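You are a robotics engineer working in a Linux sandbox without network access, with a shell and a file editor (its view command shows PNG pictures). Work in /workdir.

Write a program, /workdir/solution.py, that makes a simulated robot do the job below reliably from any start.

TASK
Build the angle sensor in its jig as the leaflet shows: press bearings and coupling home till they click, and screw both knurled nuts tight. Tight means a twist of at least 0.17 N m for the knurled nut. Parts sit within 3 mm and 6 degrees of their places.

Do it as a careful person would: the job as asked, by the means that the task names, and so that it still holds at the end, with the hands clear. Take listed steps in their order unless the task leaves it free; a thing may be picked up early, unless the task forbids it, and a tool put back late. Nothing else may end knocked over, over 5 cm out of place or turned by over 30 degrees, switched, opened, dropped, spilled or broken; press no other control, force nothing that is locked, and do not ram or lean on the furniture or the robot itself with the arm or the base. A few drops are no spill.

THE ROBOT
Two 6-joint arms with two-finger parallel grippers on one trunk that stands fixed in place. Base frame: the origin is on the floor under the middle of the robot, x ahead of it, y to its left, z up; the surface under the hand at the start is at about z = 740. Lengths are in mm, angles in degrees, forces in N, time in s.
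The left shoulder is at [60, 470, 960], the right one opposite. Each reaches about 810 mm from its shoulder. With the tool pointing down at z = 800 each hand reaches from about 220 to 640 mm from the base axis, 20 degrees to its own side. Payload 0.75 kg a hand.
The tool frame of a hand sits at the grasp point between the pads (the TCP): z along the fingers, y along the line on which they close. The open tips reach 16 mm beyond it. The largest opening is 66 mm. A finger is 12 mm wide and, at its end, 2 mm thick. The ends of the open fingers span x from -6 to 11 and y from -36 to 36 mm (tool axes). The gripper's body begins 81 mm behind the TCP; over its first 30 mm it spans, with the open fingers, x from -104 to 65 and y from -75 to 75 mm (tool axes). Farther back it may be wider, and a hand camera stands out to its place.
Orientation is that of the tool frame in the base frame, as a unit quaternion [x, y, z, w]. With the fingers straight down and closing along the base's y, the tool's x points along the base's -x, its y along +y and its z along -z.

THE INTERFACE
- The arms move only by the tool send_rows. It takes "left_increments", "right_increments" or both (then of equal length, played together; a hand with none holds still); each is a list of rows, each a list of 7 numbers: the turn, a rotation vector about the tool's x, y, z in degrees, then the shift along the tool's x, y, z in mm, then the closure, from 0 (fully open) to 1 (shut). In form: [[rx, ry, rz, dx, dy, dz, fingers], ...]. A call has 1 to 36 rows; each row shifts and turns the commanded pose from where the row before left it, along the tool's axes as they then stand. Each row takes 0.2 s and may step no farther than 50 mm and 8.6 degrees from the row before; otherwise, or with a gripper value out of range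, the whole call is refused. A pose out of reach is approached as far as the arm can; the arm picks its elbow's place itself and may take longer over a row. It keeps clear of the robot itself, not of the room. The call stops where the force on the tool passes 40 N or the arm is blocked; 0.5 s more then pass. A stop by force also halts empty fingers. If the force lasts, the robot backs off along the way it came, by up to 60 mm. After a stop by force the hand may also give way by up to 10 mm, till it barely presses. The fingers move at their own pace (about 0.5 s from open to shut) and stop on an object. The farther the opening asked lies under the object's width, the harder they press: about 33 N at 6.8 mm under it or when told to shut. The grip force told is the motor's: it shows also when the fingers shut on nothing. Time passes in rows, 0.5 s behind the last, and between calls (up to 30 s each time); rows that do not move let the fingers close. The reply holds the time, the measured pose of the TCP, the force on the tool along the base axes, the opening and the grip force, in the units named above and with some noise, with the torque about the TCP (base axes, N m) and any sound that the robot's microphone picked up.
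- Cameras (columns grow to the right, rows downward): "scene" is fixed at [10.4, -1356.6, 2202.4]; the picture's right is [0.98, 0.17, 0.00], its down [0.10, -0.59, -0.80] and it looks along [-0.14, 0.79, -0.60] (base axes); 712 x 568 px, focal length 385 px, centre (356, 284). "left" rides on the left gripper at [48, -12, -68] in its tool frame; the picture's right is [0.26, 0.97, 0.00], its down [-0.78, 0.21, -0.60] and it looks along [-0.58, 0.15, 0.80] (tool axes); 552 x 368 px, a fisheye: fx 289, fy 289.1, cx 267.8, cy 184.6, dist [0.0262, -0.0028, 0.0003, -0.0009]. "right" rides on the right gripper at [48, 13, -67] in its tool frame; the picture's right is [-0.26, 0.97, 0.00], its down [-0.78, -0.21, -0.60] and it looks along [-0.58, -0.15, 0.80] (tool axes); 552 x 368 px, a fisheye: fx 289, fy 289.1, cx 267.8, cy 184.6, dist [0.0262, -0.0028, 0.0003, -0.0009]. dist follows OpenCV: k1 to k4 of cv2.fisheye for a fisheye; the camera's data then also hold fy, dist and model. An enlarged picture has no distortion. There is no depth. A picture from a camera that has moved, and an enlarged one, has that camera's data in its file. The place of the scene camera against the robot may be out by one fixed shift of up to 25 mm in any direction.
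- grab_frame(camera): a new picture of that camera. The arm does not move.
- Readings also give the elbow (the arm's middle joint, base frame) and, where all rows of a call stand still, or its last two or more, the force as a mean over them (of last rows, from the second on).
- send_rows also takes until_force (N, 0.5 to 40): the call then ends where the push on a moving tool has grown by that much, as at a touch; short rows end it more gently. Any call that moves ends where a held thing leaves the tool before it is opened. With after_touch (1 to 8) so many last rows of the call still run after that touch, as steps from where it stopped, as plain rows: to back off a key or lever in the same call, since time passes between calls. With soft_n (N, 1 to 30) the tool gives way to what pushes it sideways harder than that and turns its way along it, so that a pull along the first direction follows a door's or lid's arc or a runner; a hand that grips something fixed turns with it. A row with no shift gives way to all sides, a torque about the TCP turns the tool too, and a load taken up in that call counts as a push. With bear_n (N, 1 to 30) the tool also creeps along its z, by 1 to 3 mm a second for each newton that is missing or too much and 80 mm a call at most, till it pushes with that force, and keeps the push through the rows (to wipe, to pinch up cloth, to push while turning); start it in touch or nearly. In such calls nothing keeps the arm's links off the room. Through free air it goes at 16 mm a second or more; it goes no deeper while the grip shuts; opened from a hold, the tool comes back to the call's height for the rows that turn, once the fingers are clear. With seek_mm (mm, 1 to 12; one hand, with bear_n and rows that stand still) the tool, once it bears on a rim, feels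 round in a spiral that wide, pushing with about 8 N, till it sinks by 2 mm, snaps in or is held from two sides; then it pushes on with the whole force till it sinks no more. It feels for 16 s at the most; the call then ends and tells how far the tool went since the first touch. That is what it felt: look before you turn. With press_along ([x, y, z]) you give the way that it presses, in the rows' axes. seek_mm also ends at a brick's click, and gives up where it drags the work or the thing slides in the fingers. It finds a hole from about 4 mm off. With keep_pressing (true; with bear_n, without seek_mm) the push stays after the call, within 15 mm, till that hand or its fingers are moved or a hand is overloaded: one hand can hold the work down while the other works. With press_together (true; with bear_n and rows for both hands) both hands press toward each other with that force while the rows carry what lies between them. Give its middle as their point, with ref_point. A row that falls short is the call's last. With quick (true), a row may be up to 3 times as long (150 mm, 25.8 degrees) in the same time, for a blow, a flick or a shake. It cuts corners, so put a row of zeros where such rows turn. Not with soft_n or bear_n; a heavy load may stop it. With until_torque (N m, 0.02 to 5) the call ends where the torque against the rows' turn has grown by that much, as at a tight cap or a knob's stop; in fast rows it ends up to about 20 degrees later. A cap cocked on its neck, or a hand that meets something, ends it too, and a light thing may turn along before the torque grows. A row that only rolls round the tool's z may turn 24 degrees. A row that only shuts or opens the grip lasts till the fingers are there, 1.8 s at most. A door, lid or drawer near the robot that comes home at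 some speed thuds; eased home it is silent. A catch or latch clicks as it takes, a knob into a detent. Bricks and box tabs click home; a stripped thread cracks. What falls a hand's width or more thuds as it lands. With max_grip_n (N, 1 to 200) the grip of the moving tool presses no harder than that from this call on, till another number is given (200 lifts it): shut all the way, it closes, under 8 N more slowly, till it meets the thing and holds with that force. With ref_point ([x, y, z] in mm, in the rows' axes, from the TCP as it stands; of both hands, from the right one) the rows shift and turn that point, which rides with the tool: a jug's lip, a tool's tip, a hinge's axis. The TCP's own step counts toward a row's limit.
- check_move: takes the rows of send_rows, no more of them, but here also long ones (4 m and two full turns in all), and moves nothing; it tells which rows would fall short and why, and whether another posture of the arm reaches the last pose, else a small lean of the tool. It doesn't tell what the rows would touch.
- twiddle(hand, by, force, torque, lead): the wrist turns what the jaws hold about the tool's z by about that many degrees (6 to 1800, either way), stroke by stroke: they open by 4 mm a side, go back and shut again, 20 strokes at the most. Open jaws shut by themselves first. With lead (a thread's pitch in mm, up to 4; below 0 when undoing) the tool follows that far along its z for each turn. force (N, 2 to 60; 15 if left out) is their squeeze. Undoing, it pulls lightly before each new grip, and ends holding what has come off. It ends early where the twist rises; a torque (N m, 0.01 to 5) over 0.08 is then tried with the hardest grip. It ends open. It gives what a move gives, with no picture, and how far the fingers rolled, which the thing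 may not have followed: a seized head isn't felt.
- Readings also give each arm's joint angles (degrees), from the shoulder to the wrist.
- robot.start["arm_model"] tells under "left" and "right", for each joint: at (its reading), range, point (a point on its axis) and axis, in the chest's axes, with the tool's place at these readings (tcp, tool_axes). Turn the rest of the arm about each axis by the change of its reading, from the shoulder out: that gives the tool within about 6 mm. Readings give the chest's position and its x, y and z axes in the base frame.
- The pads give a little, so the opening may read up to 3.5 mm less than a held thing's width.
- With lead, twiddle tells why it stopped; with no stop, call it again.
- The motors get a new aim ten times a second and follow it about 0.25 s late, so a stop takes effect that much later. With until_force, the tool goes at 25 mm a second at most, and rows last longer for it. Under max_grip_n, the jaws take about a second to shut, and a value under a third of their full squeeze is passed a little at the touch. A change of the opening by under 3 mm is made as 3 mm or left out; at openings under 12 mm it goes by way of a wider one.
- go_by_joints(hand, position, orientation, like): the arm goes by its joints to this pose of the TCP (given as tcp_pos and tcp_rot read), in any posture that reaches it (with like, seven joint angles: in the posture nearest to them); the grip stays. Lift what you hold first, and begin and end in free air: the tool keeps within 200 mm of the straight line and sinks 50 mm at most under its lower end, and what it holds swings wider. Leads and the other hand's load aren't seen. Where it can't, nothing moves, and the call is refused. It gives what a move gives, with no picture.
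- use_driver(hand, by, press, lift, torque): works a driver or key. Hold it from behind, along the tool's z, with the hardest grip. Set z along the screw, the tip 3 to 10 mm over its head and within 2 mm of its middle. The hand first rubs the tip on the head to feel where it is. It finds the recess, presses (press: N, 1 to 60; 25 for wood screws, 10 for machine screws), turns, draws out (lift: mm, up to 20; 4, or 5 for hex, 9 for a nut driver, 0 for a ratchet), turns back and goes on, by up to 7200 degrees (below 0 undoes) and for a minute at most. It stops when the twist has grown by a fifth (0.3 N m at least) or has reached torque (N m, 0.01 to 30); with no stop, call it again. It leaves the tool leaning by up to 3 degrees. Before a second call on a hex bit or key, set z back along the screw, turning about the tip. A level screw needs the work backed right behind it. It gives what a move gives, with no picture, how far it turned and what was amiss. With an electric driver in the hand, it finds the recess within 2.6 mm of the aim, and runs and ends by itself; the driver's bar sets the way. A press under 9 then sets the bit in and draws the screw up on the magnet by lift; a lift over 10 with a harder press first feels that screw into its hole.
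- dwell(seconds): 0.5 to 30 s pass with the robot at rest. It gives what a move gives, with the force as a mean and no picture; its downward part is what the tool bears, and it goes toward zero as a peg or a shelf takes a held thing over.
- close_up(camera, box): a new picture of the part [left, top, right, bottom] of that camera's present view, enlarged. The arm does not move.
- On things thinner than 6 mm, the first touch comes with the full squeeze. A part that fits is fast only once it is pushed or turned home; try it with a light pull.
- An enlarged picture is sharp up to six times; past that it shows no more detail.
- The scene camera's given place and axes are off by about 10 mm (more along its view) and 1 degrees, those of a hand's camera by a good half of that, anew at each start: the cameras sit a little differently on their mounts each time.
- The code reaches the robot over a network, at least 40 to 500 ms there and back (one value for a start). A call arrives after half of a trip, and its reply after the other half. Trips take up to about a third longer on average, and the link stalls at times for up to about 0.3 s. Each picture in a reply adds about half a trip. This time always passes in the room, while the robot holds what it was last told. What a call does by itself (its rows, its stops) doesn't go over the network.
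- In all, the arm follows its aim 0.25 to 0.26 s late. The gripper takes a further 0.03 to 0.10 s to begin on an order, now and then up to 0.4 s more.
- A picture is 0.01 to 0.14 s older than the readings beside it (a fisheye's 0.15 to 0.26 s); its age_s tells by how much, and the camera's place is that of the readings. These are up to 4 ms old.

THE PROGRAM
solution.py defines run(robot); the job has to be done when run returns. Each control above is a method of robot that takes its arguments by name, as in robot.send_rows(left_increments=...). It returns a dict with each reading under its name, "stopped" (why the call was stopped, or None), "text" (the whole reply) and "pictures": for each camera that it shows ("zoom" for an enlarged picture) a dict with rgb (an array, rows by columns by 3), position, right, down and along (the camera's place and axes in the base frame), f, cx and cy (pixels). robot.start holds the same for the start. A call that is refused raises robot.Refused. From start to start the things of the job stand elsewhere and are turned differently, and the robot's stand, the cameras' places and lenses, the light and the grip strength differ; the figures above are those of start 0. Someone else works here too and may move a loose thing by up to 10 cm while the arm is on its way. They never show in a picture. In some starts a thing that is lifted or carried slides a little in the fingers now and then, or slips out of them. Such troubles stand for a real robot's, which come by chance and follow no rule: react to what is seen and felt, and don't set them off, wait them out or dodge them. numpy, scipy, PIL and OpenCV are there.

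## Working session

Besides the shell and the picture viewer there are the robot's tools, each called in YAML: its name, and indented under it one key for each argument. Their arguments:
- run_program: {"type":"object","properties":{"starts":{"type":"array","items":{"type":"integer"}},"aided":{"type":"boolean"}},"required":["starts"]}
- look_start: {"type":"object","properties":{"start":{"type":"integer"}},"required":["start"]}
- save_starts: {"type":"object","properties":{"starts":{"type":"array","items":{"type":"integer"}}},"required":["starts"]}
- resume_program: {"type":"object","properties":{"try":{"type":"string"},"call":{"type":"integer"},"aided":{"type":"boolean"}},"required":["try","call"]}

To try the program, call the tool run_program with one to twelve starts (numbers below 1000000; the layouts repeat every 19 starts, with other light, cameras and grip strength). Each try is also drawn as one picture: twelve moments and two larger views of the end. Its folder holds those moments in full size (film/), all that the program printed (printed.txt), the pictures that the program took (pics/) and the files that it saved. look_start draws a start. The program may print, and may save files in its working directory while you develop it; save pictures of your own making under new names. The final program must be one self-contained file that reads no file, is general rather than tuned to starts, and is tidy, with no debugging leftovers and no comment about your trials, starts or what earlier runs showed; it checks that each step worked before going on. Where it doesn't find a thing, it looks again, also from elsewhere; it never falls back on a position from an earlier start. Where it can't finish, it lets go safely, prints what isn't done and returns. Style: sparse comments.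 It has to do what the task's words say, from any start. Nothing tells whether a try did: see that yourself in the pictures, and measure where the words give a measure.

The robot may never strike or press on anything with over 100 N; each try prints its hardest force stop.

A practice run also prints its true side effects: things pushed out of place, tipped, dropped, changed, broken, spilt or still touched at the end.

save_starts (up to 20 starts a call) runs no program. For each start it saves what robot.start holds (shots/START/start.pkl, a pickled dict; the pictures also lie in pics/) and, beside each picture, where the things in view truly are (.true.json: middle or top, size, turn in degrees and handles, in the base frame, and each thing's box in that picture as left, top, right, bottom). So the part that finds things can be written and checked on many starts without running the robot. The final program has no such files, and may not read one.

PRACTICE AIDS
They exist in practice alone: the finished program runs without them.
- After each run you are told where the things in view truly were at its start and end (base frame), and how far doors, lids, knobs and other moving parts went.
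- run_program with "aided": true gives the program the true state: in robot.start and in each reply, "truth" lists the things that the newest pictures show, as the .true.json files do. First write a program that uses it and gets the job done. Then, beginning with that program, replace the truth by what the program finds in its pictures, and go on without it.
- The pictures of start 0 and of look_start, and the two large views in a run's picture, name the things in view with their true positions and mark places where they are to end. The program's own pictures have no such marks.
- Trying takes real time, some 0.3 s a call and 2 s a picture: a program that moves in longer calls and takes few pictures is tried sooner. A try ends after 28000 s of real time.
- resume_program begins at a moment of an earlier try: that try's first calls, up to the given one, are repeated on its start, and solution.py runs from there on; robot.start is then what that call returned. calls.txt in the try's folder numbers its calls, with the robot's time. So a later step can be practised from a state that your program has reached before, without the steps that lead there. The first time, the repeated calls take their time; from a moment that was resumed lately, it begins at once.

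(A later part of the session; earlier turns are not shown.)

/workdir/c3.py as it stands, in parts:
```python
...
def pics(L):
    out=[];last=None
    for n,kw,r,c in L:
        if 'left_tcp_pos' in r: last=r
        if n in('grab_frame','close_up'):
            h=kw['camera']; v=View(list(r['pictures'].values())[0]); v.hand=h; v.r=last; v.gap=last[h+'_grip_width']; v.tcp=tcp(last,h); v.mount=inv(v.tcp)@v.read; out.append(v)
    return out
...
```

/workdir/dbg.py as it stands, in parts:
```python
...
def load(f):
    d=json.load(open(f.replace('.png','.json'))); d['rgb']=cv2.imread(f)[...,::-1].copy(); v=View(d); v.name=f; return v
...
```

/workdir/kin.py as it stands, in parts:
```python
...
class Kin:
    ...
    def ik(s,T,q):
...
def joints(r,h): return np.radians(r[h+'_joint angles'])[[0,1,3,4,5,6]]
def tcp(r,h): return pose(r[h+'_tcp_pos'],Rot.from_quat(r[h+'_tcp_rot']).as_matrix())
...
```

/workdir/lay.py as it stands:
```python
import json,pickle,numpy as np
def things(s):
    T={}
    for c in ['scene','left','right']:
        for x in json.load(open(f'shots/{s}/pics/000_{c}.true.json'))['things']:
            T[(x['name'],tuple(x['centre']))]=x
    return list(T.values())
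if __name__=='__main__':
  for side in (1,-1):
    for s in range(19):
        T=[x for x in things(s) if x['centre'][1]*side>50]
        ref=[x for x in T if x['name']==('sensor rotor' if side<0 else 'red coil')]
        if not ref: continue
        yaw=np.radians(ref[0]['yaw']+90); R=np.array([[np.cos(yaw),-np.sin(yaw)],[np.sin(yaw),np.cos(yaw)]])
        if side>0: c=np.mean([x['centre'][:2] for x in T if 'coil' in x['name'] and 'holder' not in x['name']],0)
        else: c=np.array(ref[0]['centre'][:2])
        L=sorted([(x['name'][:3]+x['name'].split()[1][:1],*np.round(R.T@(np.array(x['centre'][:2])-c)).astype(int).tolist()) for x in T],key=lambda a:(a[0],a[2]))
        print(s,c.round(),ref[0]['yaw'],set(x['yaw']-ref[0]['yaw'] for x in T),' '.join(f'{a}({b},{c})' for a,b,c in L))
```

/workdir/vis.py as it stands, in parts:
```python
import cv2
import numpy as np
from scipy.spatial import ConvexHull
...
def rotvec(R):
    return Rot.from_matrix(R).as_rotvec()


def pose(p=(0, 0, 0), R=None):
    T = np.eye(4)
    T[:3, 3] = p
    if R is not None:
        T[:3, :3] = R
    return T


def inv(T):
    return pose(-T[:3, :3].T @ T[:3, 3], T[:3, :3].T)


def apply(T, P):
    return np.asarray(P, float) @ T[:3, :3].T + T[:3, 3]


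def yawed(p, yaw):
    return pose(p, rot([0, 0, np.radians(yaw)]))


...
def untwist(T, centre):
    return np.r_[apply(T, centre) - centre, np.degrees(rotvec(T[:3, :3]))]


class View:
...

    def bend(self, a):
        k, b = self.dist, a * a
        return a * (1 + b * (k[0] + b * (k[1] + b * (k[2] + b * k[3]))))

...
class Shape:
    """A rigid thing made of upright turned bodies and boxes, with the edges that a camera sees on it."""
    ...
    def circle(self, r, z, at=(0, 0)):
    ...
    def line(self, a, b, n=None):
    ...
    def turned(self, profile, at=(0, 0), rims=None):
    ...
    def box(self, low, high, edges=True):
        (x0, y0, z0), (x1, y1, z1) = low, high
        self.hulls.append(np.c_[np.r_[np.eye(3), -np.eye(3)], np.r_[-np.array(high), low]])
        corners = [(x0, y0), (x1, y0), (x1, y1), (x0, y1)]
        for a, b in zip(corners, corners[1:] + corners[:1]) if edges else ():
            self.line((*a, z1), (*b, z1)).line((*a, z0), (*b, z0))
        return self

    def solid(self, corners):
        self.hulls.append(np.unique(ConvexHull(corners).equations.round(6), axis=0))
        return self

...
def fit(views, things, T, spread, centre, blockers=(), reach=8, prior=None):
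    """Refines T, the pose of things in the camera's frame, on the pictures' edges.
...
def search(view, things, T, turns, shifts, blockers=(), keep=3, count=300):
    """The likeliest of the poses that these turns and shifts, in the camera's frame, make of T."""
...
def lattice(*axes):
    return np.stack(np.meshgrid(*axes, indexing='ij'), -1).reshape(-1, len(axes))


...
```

View /workdir/pics/a.png

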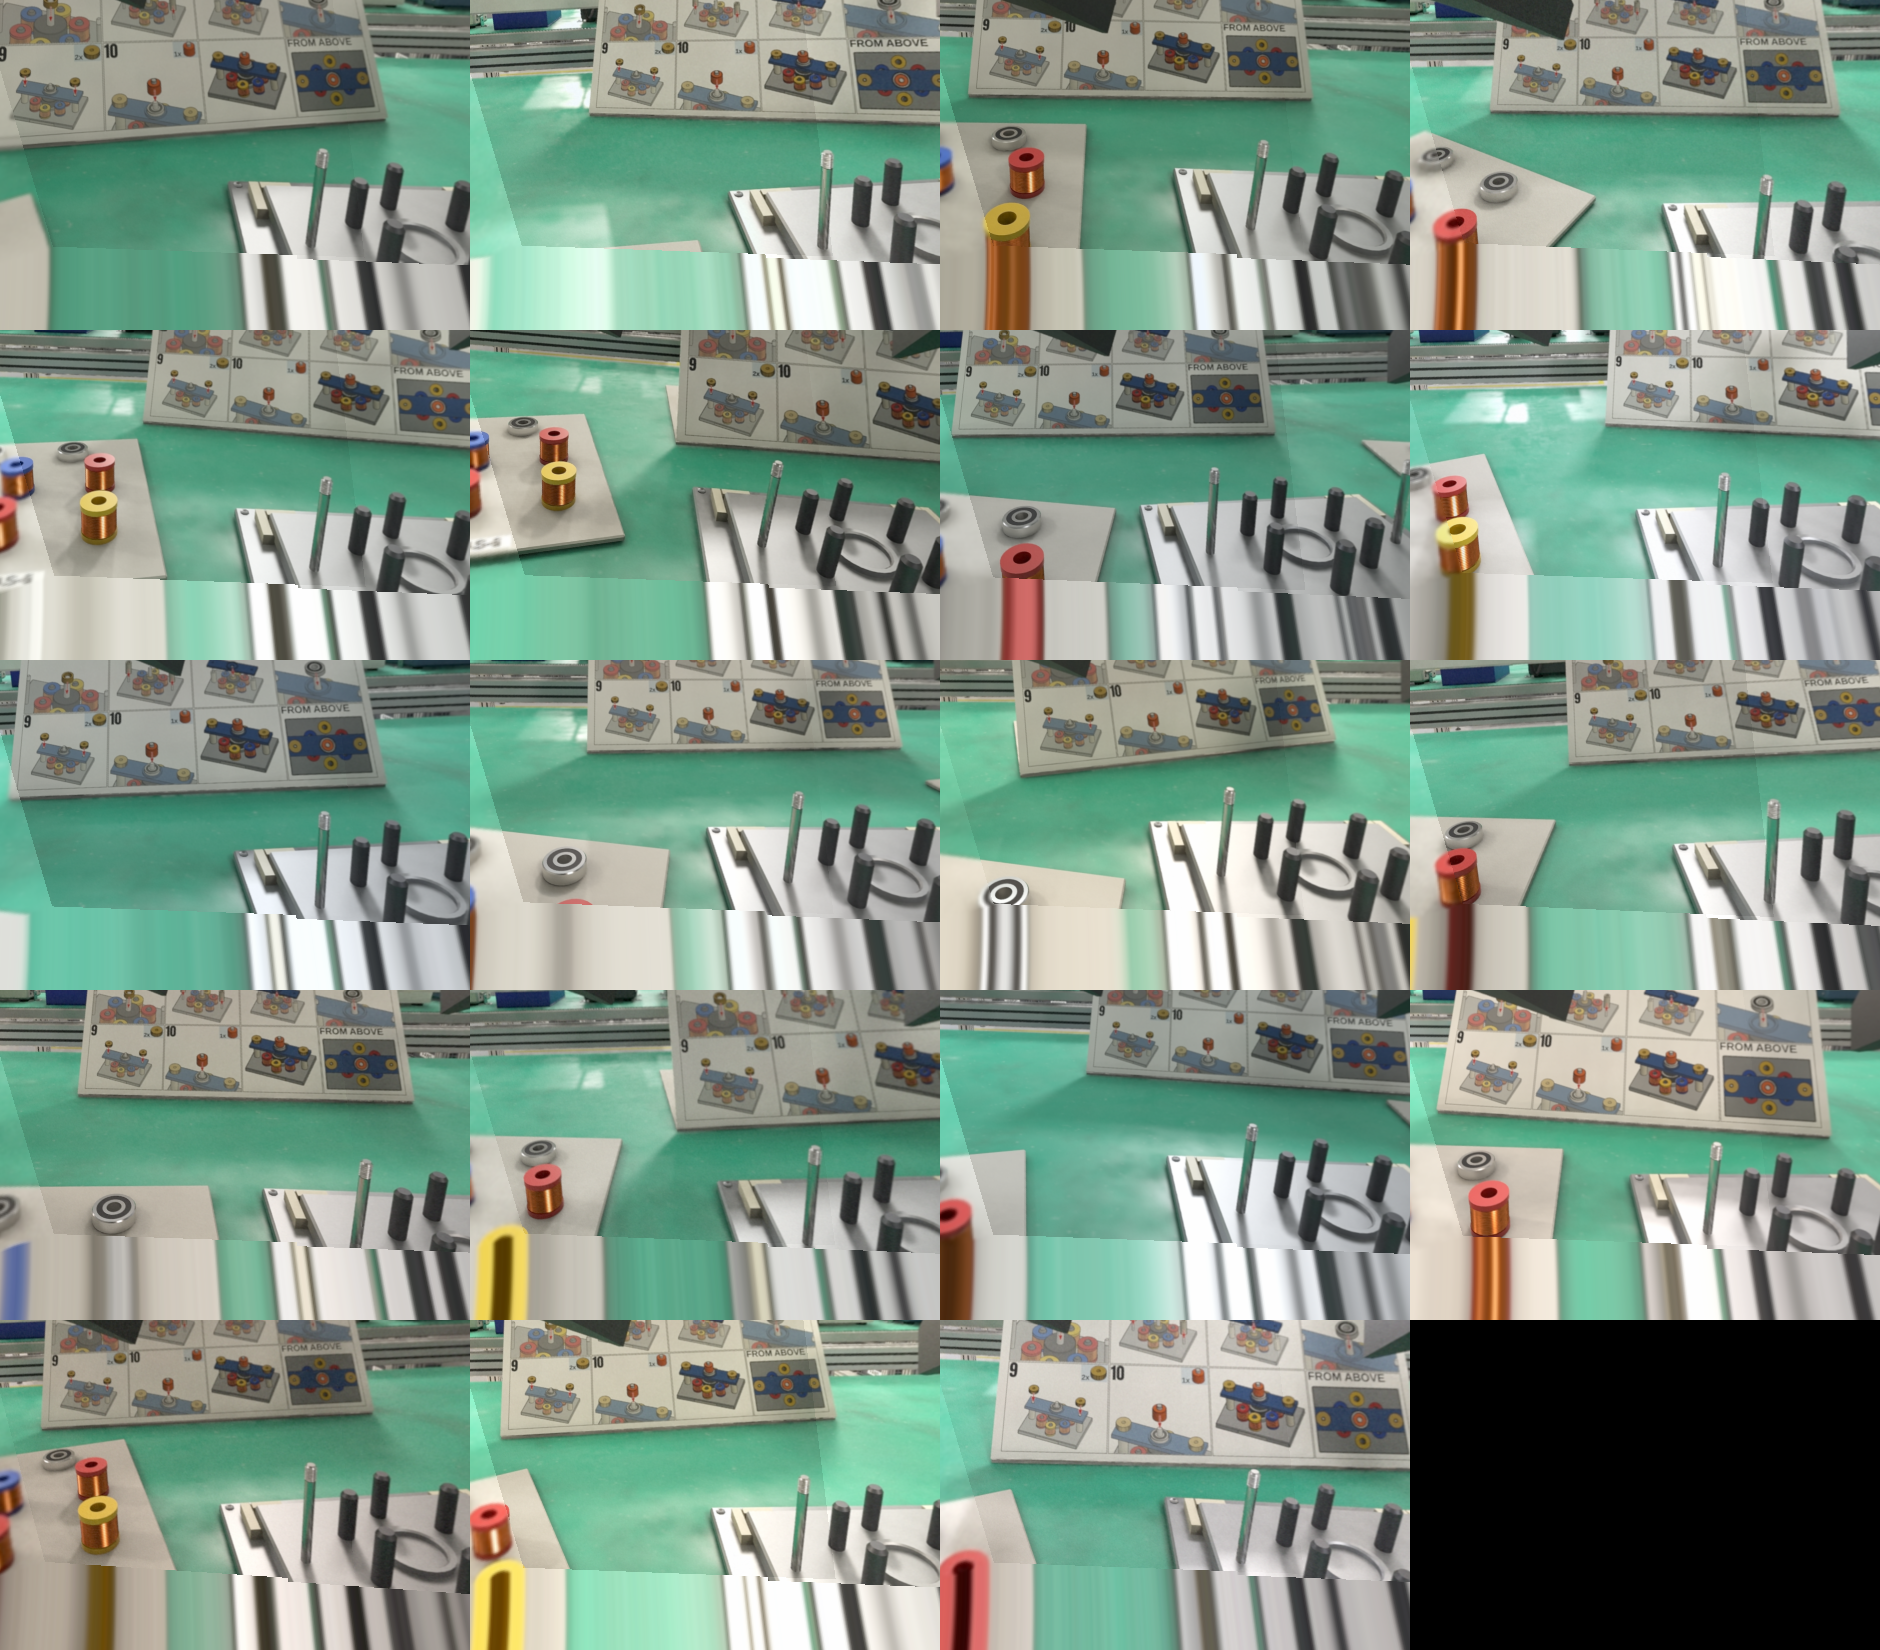

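```bash
cd /workdir; cat > parts.py <<'E'
# Heights are measured from a fixture's working face: the top of a tray or of the stator plate.
TRAY_Z, PLATE_Z = 746.0, 760.0
POLES = [(36 * np.cos(a), 36 * np.sin(a)) for a in np.radians(np.arange(0, 360, 60))]
STUDS = [(0.0, 64.0), (0.0, -64.0)]


def finger_shape(side):
    flip = np.array([1, side, 1])
    a, b = np.array([8.49, 0.11, 16]), np.array([-1.4, 0, 15.76])
    inner, outer, back = np.array([[17.32, 4.89, -30], [17.58, 22.1, -30], [-17.63, 4.45, -30]])
    apex, thick = np.array([2.2, 1.87, -1.7]), np.array([0, 1.51, 0])
    s = Shape()
    for p, q, n in ((a, b, 14), (a, inner, 50), (a + thick, a + thick + 0.8 * (outer - a - thick), 40),
                    (b, back, 50), (apex, (-7.78, 4.59, -30), 25), (apex, (7.8, 4.68, -30), 25)):
        s.line(p * flip, q * flip, n)
    s.solid(np.array([a, b, a + thick, b + thick, inner, outer, back, back + [0, 17, 0]]) * flip)
    root = ((17.5, -36), (25, -41), (29.5, -47.6), (27, -54), (20, -58), (-27, -55), (-28, -47), (-21, -30), (16, -30))
    return s.solid(np.array([(x, y, z) for x, z in root for y in (6.5, 25)]) * flip)


FINGERS = {side: finger_shape(side) for side in (-1, 1)}


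def fingers(gap):
    return [(shape, pose((0, side * gap / 2, 0))) for side, shape in FINGERS.items()]


def slab(a, b, low, chamfer):
    s = Shape().box((-a, -b, low), (a, b, -chamfer))
    s.box((chamfer - a, chamfer - b, -chamfer), (a - chamfer, b - chamfer, 0), edges=False)
    corners = [((a - chamfer) * i, (b - chamfer) * j, 0) for i, j in ((1, 1), (1, -1), (-1, -1), (-1, 1))]
    for p, q in zip(corners, corners[1:] + corners[:1]):
        s.line(p, q, 50)
    return s


def jig_shape():
    s = slab(56, 78, -12, 1.5).box((-76.55, -98.5, -20), (76.55, 98.5, -12))
    for at in POLES:
        s.turned([(4.86, 0), (4.86, 27.7), (3.45, 30)], at)
    for at in STUDS:
        s.turned([(2.8, 0), (2.8, 57.8), (2, 59.3)], at, rims=(0, 2))
    s.turned([(18.95, 0), (18.95, 4)]).circle(16.14, 4)
    for i, j in lattice((-1, 1), (-1, 1)):
        for (xa, xb), (ya, yb) in (((57.75, 64.3), (56.2, 79.8)), ((34.3, 64.3), (79.8, 86.4))):
            x, y = sorted((i * xa, i * xb)), sorted((j * ya, j * yb))
            s.box((x[0], y[0], -12), (x[1], y[1], -3.8))
    return s


def bridge_shape():
    s = Shape().box((-19.8, -78, 0), (19.8, 78, 8)).turned([(19, 8), (19, 12)]).circle(16.1, 12).circle(6.5, 8)
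    for at in STUDS:
        s.circle(3.75, 8, at)
    return s


SHAPES = {
    'coil': Shape().turned([(12.95, 0), (12.95, 4), (12.5, 4), (12.5, 22), (12.95, 22), (12.95, 26)],
                           rims=(0, 1, 4, 5)).circle(5.33, 26),
    'bearing': Shape().turned([(15, 0.65), (15, 8.35), (14.3, 9)]).circle(11.87, 9).circle(7.85, 9).circle(5.04, 9),
    'nut': Shape().turned([(6, 0), (6, 4), (12.6, 4), (12.6, 14)], rims=(0, 2, 3)).circle(3.2, 14),
    'collar': Shape().turned([(9, 0), (9, 10)]).circle(6.05, 10),
    'pillar': Shape().turned([(8, 0), (8, 42)]).circle(4.5, 42).circle(3.4, 40.8),
    'coupling': Shape().turned([(12, 0), (12, 19), (11, 20), (5, 20), (5, 25), (4, 26)]),
    'rotor': Shape().turned([(4.85, 0), (4.85, 10), (20.55, 10), (20.55, 28), (19.55, 29), (4.85, 29), (4.85, 68.5),
                             (3.8, 70)], rims=(2, 3, 4, 5, 6, 7)),
    'bridge': bridge_shape(),
    'jig': jig_shape(),
    'coil tray': slab(105, 110, -6, 1),
    'kit tray': slab(115, 120, -6, 1).turned([(13, 0), (13, 10)], (5, 70), rims=(0,)),
}
TRAYS = {
    'coil tray': [('coil', (x, y, 0)) for x in (-58, 4) for y in (-68, 0, 68)]
    + [('bearing', (68, y, 0)) for y in (-40, 40)],
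    'kit tray': [('nut', (-65, -88, 0)), ('nut', (-65, -32, 0)), ('collar', (-65, 20, 0)), ('coupling', (-65, 78, 0)),
                 ('pillar', (5, -85, 0)), ('pillar', (5, -30, 0)), ('rotor', (5, 70, 3)), ('bridge', (75, 0, 0))],
}
E
python - <<'E'
s=open('/workdir/vis.py').read()
s=s.replace('''    def bend(self, a):''','''    def halved(self):
        small = copy.copy(self)
        small.img = cv2.resize(self.img, (self.w // 2, self.h // 2), interpolation=cv2.INTER_AREA)
        small.h, small.w = small.img.shape[:2]
        small.f, small.c = self.f / 2, (self.c - 0.5) / 2
        return small

    def bend(self, a):''').replace('import cv2\n','import copy\n\nimport cv2\n',1)
open('/workdir/vis.py','w').write(s)
E
cat > t1.py <<'E'
from dbg import *
from c3 import pics
from kin import Kin,joints,tcp
import lay,time
exec(open('parts.py').read())
def findmount(v):
    th=fingers(v.gap); T=inv(v.mount)
    sh=lattice(np.arange(-14,14.1,.8),np.arange(-14,14.1,.8),np.arange(-21,22,3))
    R=[fit([v],th,t,[8,8,8,.7,.7,.7],v.mount[:3,3],reach=10,prior=T) for t in search(v,th,T,np.tile(np.eye(3),(len(sh),1,1)),sh,count=150)]
    return max(R,key=lambda r:r[1])
def scan(v,th,C,mid,block,span=(170,130)):
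    T=C@pose(mid); g=lattice(np.arange(-span[0],span[0]+1,7),np.arange(-span[1],span[1]+1,7),np.arange(-180,180,5))
    R=Rot.from_euler('z',g[:,2:],degrees=True).as_matrix(); turns=T[:3,:3]@R@T[:3,:3].T
    shifts=apply(T,np.c_[g[:,:2],0*g[:,0]])-turns@T[:3,3]
    c=search(v.halved(),th,T,turns,shifts,keep=8,count=200)
    R=[fit([v],th,t,[10,10,10,3,3,5],np.zeros(3),block,reach=10) for t in c]
    return sorted(R,key=lambda r:-r[1])
out={}
for s in range(19):
    L=pickle.load(open(f'runs/0{"09" if s<10 else "10"}_start{s}/log.pkl','rb')); V=pics(L); out[s]=[]
    for h,name,iv,ij,sg in (('left','coil tray',0,2,1),('right','kit tray',1,7,-1)):
        v=V[iv]; t=time.time(); F,sh,sd=findmount(v); block=[(a,F@B) for a,B in fingers(v.gap)]; K=Kin(L[0][2],h)
        for nm,v,mid,th in ((name,V[iv],(540,280*sg,746),[(SHAPES[name],np.eye(4))]+[(SHAPES[k],pose(p)) for k,p in TRAYS[name]]),('jig',V[ij],(540,0,760),[(SHAPES['jig'],np.eye(4))])):
            R=scan(v,th,F@inv(v.tcp),mid,block,(170,130) if nm!='jig' else (60,60)); T,share,sd=R[0]
            if nm=='jig':
                if (v.tcp@inv(F)@T)[0,0]<0: T=T@yawed((0,0,0),180)
                T,share,sd=fit(V[ij:ij+2],th,T,[10,10,10,3,3,5],np.zeros(3),block,reach=5)
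            W=v.tcp@inv(F)@T
            print(s,nm,'%.2f %.2f %.2f'%(sh,share,R[1][1]),W[:3,3].round(1),np.degrees(rotvec(W[:3,:3])).round(1),end='')
            if nm=='jig':
                true=pose((540,0,760))@inv(T)@F; q,_=K.ik(v.tcp,joints(v.r,h)); qt,_=K.ik(true,q); print(' dq',np.degrees(qt-q).round(1),untwist(true@inv(v.tcp),v.tcp[:3,3]).round(1),'%.0fs'%(time.time()-t))
            else: print()
            out[s].append((h,nm,v.tcp,joints(v.r,h),F,T))
pickle.dump(out,open('t1.pkl','wb'))
E
python t1.py
```

```text
0 coil tray 0.71 0.72 0.72 [451.4 285.2 746.2] [-0.5  0.2 28.7]
0 jig 0.71 0.62 0.60 [537.4  -3.1 760.5] [-0.2 -0.3 -1.6] dq [ 0.2  0.4 -0.8 -0.4  0.9  1.9] [ 0.5 -0.8  0.7  0.2  0.3  1.6] 3s
0 kit tray 0.75 0.72 0.72 [ 558.4 -294.3  742.8] [ 0.5  1.2 23. ]
0 jig 0.75 0.65 0.62 [535.1  -1.6 756.8] [0.1 1.1 0.7] dq [ 0.8 -0.  -0.1 -1.4 -0.5  1.9] [-0.2  3.5  1.3 -0.1 -1.1 -0.7] 3s
1 coil tray 0.72 0.75 0.67 [467.5 225.3 749.4] [-2.1 -1.5  4.5]
1 jig 0.72 0.64 0.62 [544.5  -8.5 769.3] [-3.1 -0.4  2.8] dq [-0.   1.5 -2.4 -1.4  3.3 -2.6] [ 2.7  3.8 -1.9  3.1  0.4 -2.8] 3s
1 kit tray 0.70 0.72 0.72 [ 530.7 -305.1  751.1] [-0.9 -3.   3. ]
1 jig 0.70 0.66 0.62 [544.8   9.3 767.7] [ 0.3 -3.2  1.4] dq [-1.4  1.2 -2.2  2.2  3.5 -0.5] [ 2.8 -5.7 -0.8 -0.3  3.2 -1.4] 3s
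2 coil tray 0.74 0.77 0.77 [578.  285.  744.5] [1.4 0.7 0.3]
2 jig 0.74 0.63 0.60 [537.7   4.8 754.8] [ 1.7 -0.2 -2.5] dq [ 0.2 -0.5  0.5  0.7 -1.1  2.7] [-1.8 -3.7  2.3 -1.7  0.2  2.5] 3s
2 kit tray 0.72 0.71 0.71 [ 512.7 -299.5  748.4] [-4.4 -2.3 18.1]
2 jig 0.72 0.64 0.60 [544.8   1.6 758.4] [-3.5 -4.3  4.8] dq [-2.2 -0.2 -0.3  5.2  1.2  1.5] [ 0.3 -4.   3.2  3.5  4.3 -4.8] 3s
3 coil tray 0.68 0.77 0.77 [610.  309.2 750.3] [  1.9  -1.5 -30.8]
3 jig 0.68 0.63 0.59 [548.2   3.3 761.4] [ 0.1 -1.5  1.8] dq [-0.8  0.6 -1.4  1.9  1.9 -3.1] [ 0.6  0.6  1.5 -0.1  1.5 -1.8] 3s
3 kit tray 0.73 0.71 0.71 [ 505.5 -301.8  746.8] [-4.5 -1.4 -1.4]
3 jig 0.73 0.63 0.60 [548.  -11.1 755. ] [-3.2 -2.1 -0.2] dq [-1.6 -0.6  0.6  4.7 -0.5 -3. ] [-0.4 -0.4  3.1  3.2  2.1  0.2] 3s
4 coil tray 0.77 0.72 0.72 [623.4 263.6 747.1] [-1.6  0.2  9. ]
4 jig 0.77 0.62 0.59 [535.4  -7.7 762.4] [-0.9 -0.5 -2.5] dq [ 0.2  0.8 -1.6 -1.   1.8  3. ] [1.6 0.1 0.4 0.9 0.5 2.5] 3s
4 kit tray 0.75 0.72 0.72 [ 562.7 -305.7  745.6] [ -1.6  -0.4 -26.2]
4 jig 0.75 0.65 0.61 [544.6  -8.8 755.5] [-1.  -0.1 -1.8] dq [-0.3 -0.3  0.1  1.4 -0.3 -2.5] [-0.8  1.9  2.9  1.   0.1  1.8] 3s
5 coil tray 0.79 0.73 0.73 [618.3 286.7 744.1] [ 1.8  0.4 13.9]
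5 jig 0.79 0.64 0.63 [535.5   4.7 753.3] [ 2.7 -0.6 -4.3] dq [ 0.  -0.7  0.9  1.3 -1.7  4.2] [-1.6 -3.9  2.8 -2.7  0.6  4.3] 3s
5 kit tray 0.70 0.71 0.71 [ 506.4 -287.2  747. ] [ -1.5  -0.7 -15.4]
5 jig 0.70 0.64 0.59 [542.4  -1.8 760.3] [-0.8 -0.8  0.3] dq [-0.5 -0.1  0.1  1.3 -0.1 -0.5] [-0.2 -0.4 -0.3  0.8  0.8 -0.3] 3s
6 coil tray 0.73 0.79 0.79 [524.4 241.4 741.6] [ -3.1   3.1 -12.7]
6 jig 0.73 0.62 0.60 [531.    5.9 753.3] [-1.5  3.8  1.2] dq [ 2.4 -0.1  0.  -4.5 -1.5  2.3] [-1.9 -8.9  2.3  1.5 -3.8 -1.2] 3s
6 kit tray 0.70 0.73 0.73 [ 600.5 -279.7  748.3] [  1.5  -0.8 -16.3]
6 jig 0.70 0.67 0.62 [545.1   2.7 764.1] [ 2.1 -0.2 -3. ] dq [-0.   1.  -1.9 -0.7  2.5 -3. ] [ 1.7 -1.6  0.5 -2.1  0.2  3. ] 3s
7 coil tray 0.74 0.76 0.75 [592.9 318.  745.9] [ 0.6  0.1 22.6]
7 jig 0.74 0.62 0.59 [542.4   5.3 758.1] [0.2 0.1 1.4] dq [ 0.   0.  -0.2  0.5 -0.  -1.5] [-0.3 -1.9  1.2 -0.2 -0.1 -1.4] 3s
7 kit tray 0.68 0.70 0.70 [ 497.  -294.7  744.3] [-3.5  1.7 18.1]
7 jig 0.68 0.65 0.59 [539.5 -14.7 748.4] [-3.6  0.2  1.4] dq [-0.2 -1.5  2.   2.4 -3.2  0.6] [-2.7  4.8  4.7  3.6 -0.2 -1.4] 3s
8 coil tray 0.71 0.74 0.74 [459.1 271.8 746.9] [ -3.5   0.2 -12.4]
8 jig 0.71 0.63 0.60 [534.3  -9.6 766.4] [-3.4  1.3  0.9] dq [ 1.   1.4 -2.1 -3.6  2.1  0.9] [ 3.3  0.  -1.9  3.4 -1.3 -0.9] 3s
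8 kit tray 0.67 0.70 0.70 [ 579.2 -335.5  741.8] [-2.9  2.2 -2.8]
8 jig 0.67 0.61 0.59 [538.5 -17.4 747.1] [-3.   1.2 -0.2] dq [ 0.2 -1.5  1.9  1.5 -3.4 -0.4] [-2.3  6.4  5.2  3.  -1.2  0.2] 3s
9 coil tray 0.68 0.76 0.75 [505.5 265.3 745.6] [ 1.1  0.3 -9.7]
9 jig 0.68 0.61 0.59 [541.4   5.2 757.3] [ 0.7 -0.1  0.2] dq [ 0.  -0.1 -0.   0.6 -0.3 -0.4] [-0.8 -2.4  1.5 -0.7  0.1 -0.2] 3s
9 kit tray 0.72 0.69 0.69 [ 627.2 -297.5  752.7] [-1.3 -2.   8.8]
9 jig 0.72 0.62 0.59 [546.1   3.2 763.1] [ 0.  -2.1 -0.4] dq [-1.2  0.7 -1.5  2.   2.5 -2. ] [ 1.9 -3.9  1.2 -0.   2.1  0.4] 3s
10 coil tray 0.71 0.73 0.73 [457.7 251.5 745.7] [ -0.6   2.6 -12.4]
10 jig 0.71 0.61 0.58 [532.3   7.3 752.2] [ 0.7  1.9 -1.3] dq [ 1.3 -0.5  0.6 -1.8 -1.9  3.1] [-1.5 -7.2  2.8 -0.7 -1.9  1.3] 3s
10 kit tray 0.76 0.70 0.70 [ 484.4 -300.8  745. ] [  1.    1.7 -11.1]
10 jig 0.76 0.64 0.61 [538.8  -4.2 757.9] [ 1.1  1.7 -2.2] dq [ 1.   0.1 -0.2 -1.9 -0.4 -0.8] [-0.4  3.7  0.8 -1.1 -1.7  2.2] 3s
11 coil tray 0.73 0.76 0.76 [589.  315.5 752.2] [-0.6 -2.7 -5.4]
11 jig 0.73 0.62 0.59 [548.5  -9.1 771.1] [-2.6 -1.7  2.7] dq [-0.8  1.6 -2.6  0.2  4.  -3.7] [ 3.   6.2 -2.2  2.6  1.7 -2.7] 3s
11 kit tray 0.70 0.70 0.70 [ 627.1 -284.2  745.2] [ -1.    0.2 -11. ]
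11 jig 0.70 0.66 0.62 [539.7  -3.1 756.1] [-1.2 -0.5  1.1] dq [-0.3 -0.2 -0.1  1.1 -0.1  0.7] [-0.1  1.3  2.6  1.2  0.5 -1.1] 3s
12 coil tray 0.70 0.76 0.76 [521.3 237.5 749.1] [-0.3 -2.6  3.3]
12 jig 0.70 0.63 0.60 [545.6 -10.4 767.8] [-1.2 -2.7 -0.8] dq [-0.9  1.3 -2.5  1.   4.  -0.3] [ 1.6  4.9 -0.   1.2  2.7  0.8] 3s
12 kit tray 0.71 0.68 0.68 [ 608.  -272.8  740.7] [ 1.4  2.  -6.1]
12 jig 0.71 0.61 0.58 [534.7  -1.8 756.3] [ 0.9  1.9 -0.5] dq [ 1.1  0.  -0.3 -2.3 -0.4  1.2] [-0.1  4.   1.9 -0.9 -1.9  0.5] 3s
13 coil tray 0.73 0.72 0.72 [601.1 300.8 749.6] [ 0.6 -1.2 -3.3]
13 jig 0.73 0.58 0.57 [545.7  -1.  762.8] [-0.4 -1.2  1.6] dq [-0.7  0.5 -1.1  1.1  1.8 -2.6] [ 1.3  2.6  0.4  0.4  1.2 -1.6] 3s
13 kit tray 0.74 0.73 0.72 [ 517.8 -265.9  748.1] [ 1.5 -0.8  1.2]
13 jig 0.74 0.64 0.61 [542.2   5.7 766.6] [ 2.5  0.  -2.3] dq [ 0.1  1.2 -1.8 -1.4  2.3 -2. ] [ 2.5 -2.  -1.6 -2.5 -0.   2.3] 3s
14 coil tray 0.75 0.75 0.75 [491.4 298.8 745.8] [-0.2  0.6 11.3]
14 jig 0.75 0.61 0.58 [535.9  -1.5 758.7] [ 0.1  0.  -2.2] dq [ 0.5  0.2 -0.6 -0.7  0.3  2.9] [-0.1 -2.5  1.2 -0.1 -0.   2.2] 3s
14 kit tray 0.68 0.69 0.69 [ 606.9 -266.9  742.2] [  1.3   1.6 -13.9]
14 jig 0.68 0.62 0.60 [537.   -3.2 757.9] [ 1.   1.6 -1.4] dq [ 1.   0.2 -0.5 -1.9 -0.2  0. ] [ 0.1  4.   1.  -1.  -1.6  1.4] 3s
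15 coil tray 0.72 0.77 0.77 [555.  262.8 744.7] [-1.2  0.7 -3.4]
15 jig 0.72 0.60 0.58 [536.4  -0.8 758.8] [-0.7  0.6 -0.5] dq [ 0.6  0.4 -1.  -1.3  0.6  1.4] [ 0.7 -2.5  1.4  0.7 -0.6  0.5] 3s
15 kit tray 0.76 0.72 0.72 [ 555.1 -315.   747.3] [-1.1 -0.3  5.7]
15 jig 0.76 0.63 0.59 [541.3  -0.5 759.7] [-0.5 -0.6  0. ] dq [-0.5  0.  -0.2  0.9  0.3 -0.7] [ 0.7 -1.   0.5  0.5  0.6 -0. ] 3s
16 coil tray 0.69 0.72 0.72 [621.2 259.8 743.5] [-2.2  1.5 14. ]
16 jig 0.69 0.60 0.58 [537.8  -0.4 760.8] [-2.1  1.7  1.8] dq [ 1.1  0.6 -0.9 -2.7  0.6 -0. ] [ 0.5 -2.8  0.1  2.1 -1.7 -1.8] 3s
16 kit tray 0.65 0.71 0.71 [ 459.2 -264.7  745.1] [  0.7   2.7 -33.8]
16 jig 0.65 0.64 0.60 [540.8 -13.7 753.7] [ 1.3  3.4 -5.7] dq [ 1.5 -0.4  0.6 -2.5 -1.8 -3.7] [-2.1  6.9  1.9 -1.3 -3.4  5.7] 3s
17 coil tray 0.72 0.77 0.77 [546.2 316.  747.5] [-0.6 -0.6 27.7]
17 jig 0.72 0.61 0.56 [542.1  -2.2 763.7] [-1.  -0.5  0.7] dq [-0.   0.7 -1.2 -0.2  1.5 -0.7] [ 0.9  0.4 -0.9  1.   0.5 -0.7] 3s
17 kit tray 0.67 0.70 0.70 [ 545.4 -332.6  740.6] [ 0.3  2.7 -2.5]
17 jig 0.67 0.63 0.59 [536.  -10.8 752.7] [-0.2  2.5 -1.2] dq [ 1.4 -0.5  0.8 -1.9 -2.1  0.7] [-2.3  7.8  2.2  0.2 -2.5  1.2] 3s
18 coil tray 0.70 0.73 0.73 [477.9 275.5 746.6] [-0.  -0.4 23.2]
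18 jig 0.70 0.60 0.58 [537.2  -3.6 760. ] [ 0.4 -0.9 -3. ] dq [ 0.   0.3 -0.8  0.1  0.9  3.1] [ 0.  -0.9  1.1 -0.4  0.9  3. ] 3s
18 kit tray 0.71 0.69 0.69 [ 457.7 -312.   744.6] [-0.1  2.6 -1.7]
18 jig 0.71 0.65 0.61 [536.2 -13.4 751.2] [-0.6  2.5 -1.3] dq [ 1.4 -0.6  0.8 -1.6 -2.4  0.6] [-2.5  8.9  2.9  0.6 -2.5  1.3] 3s
```

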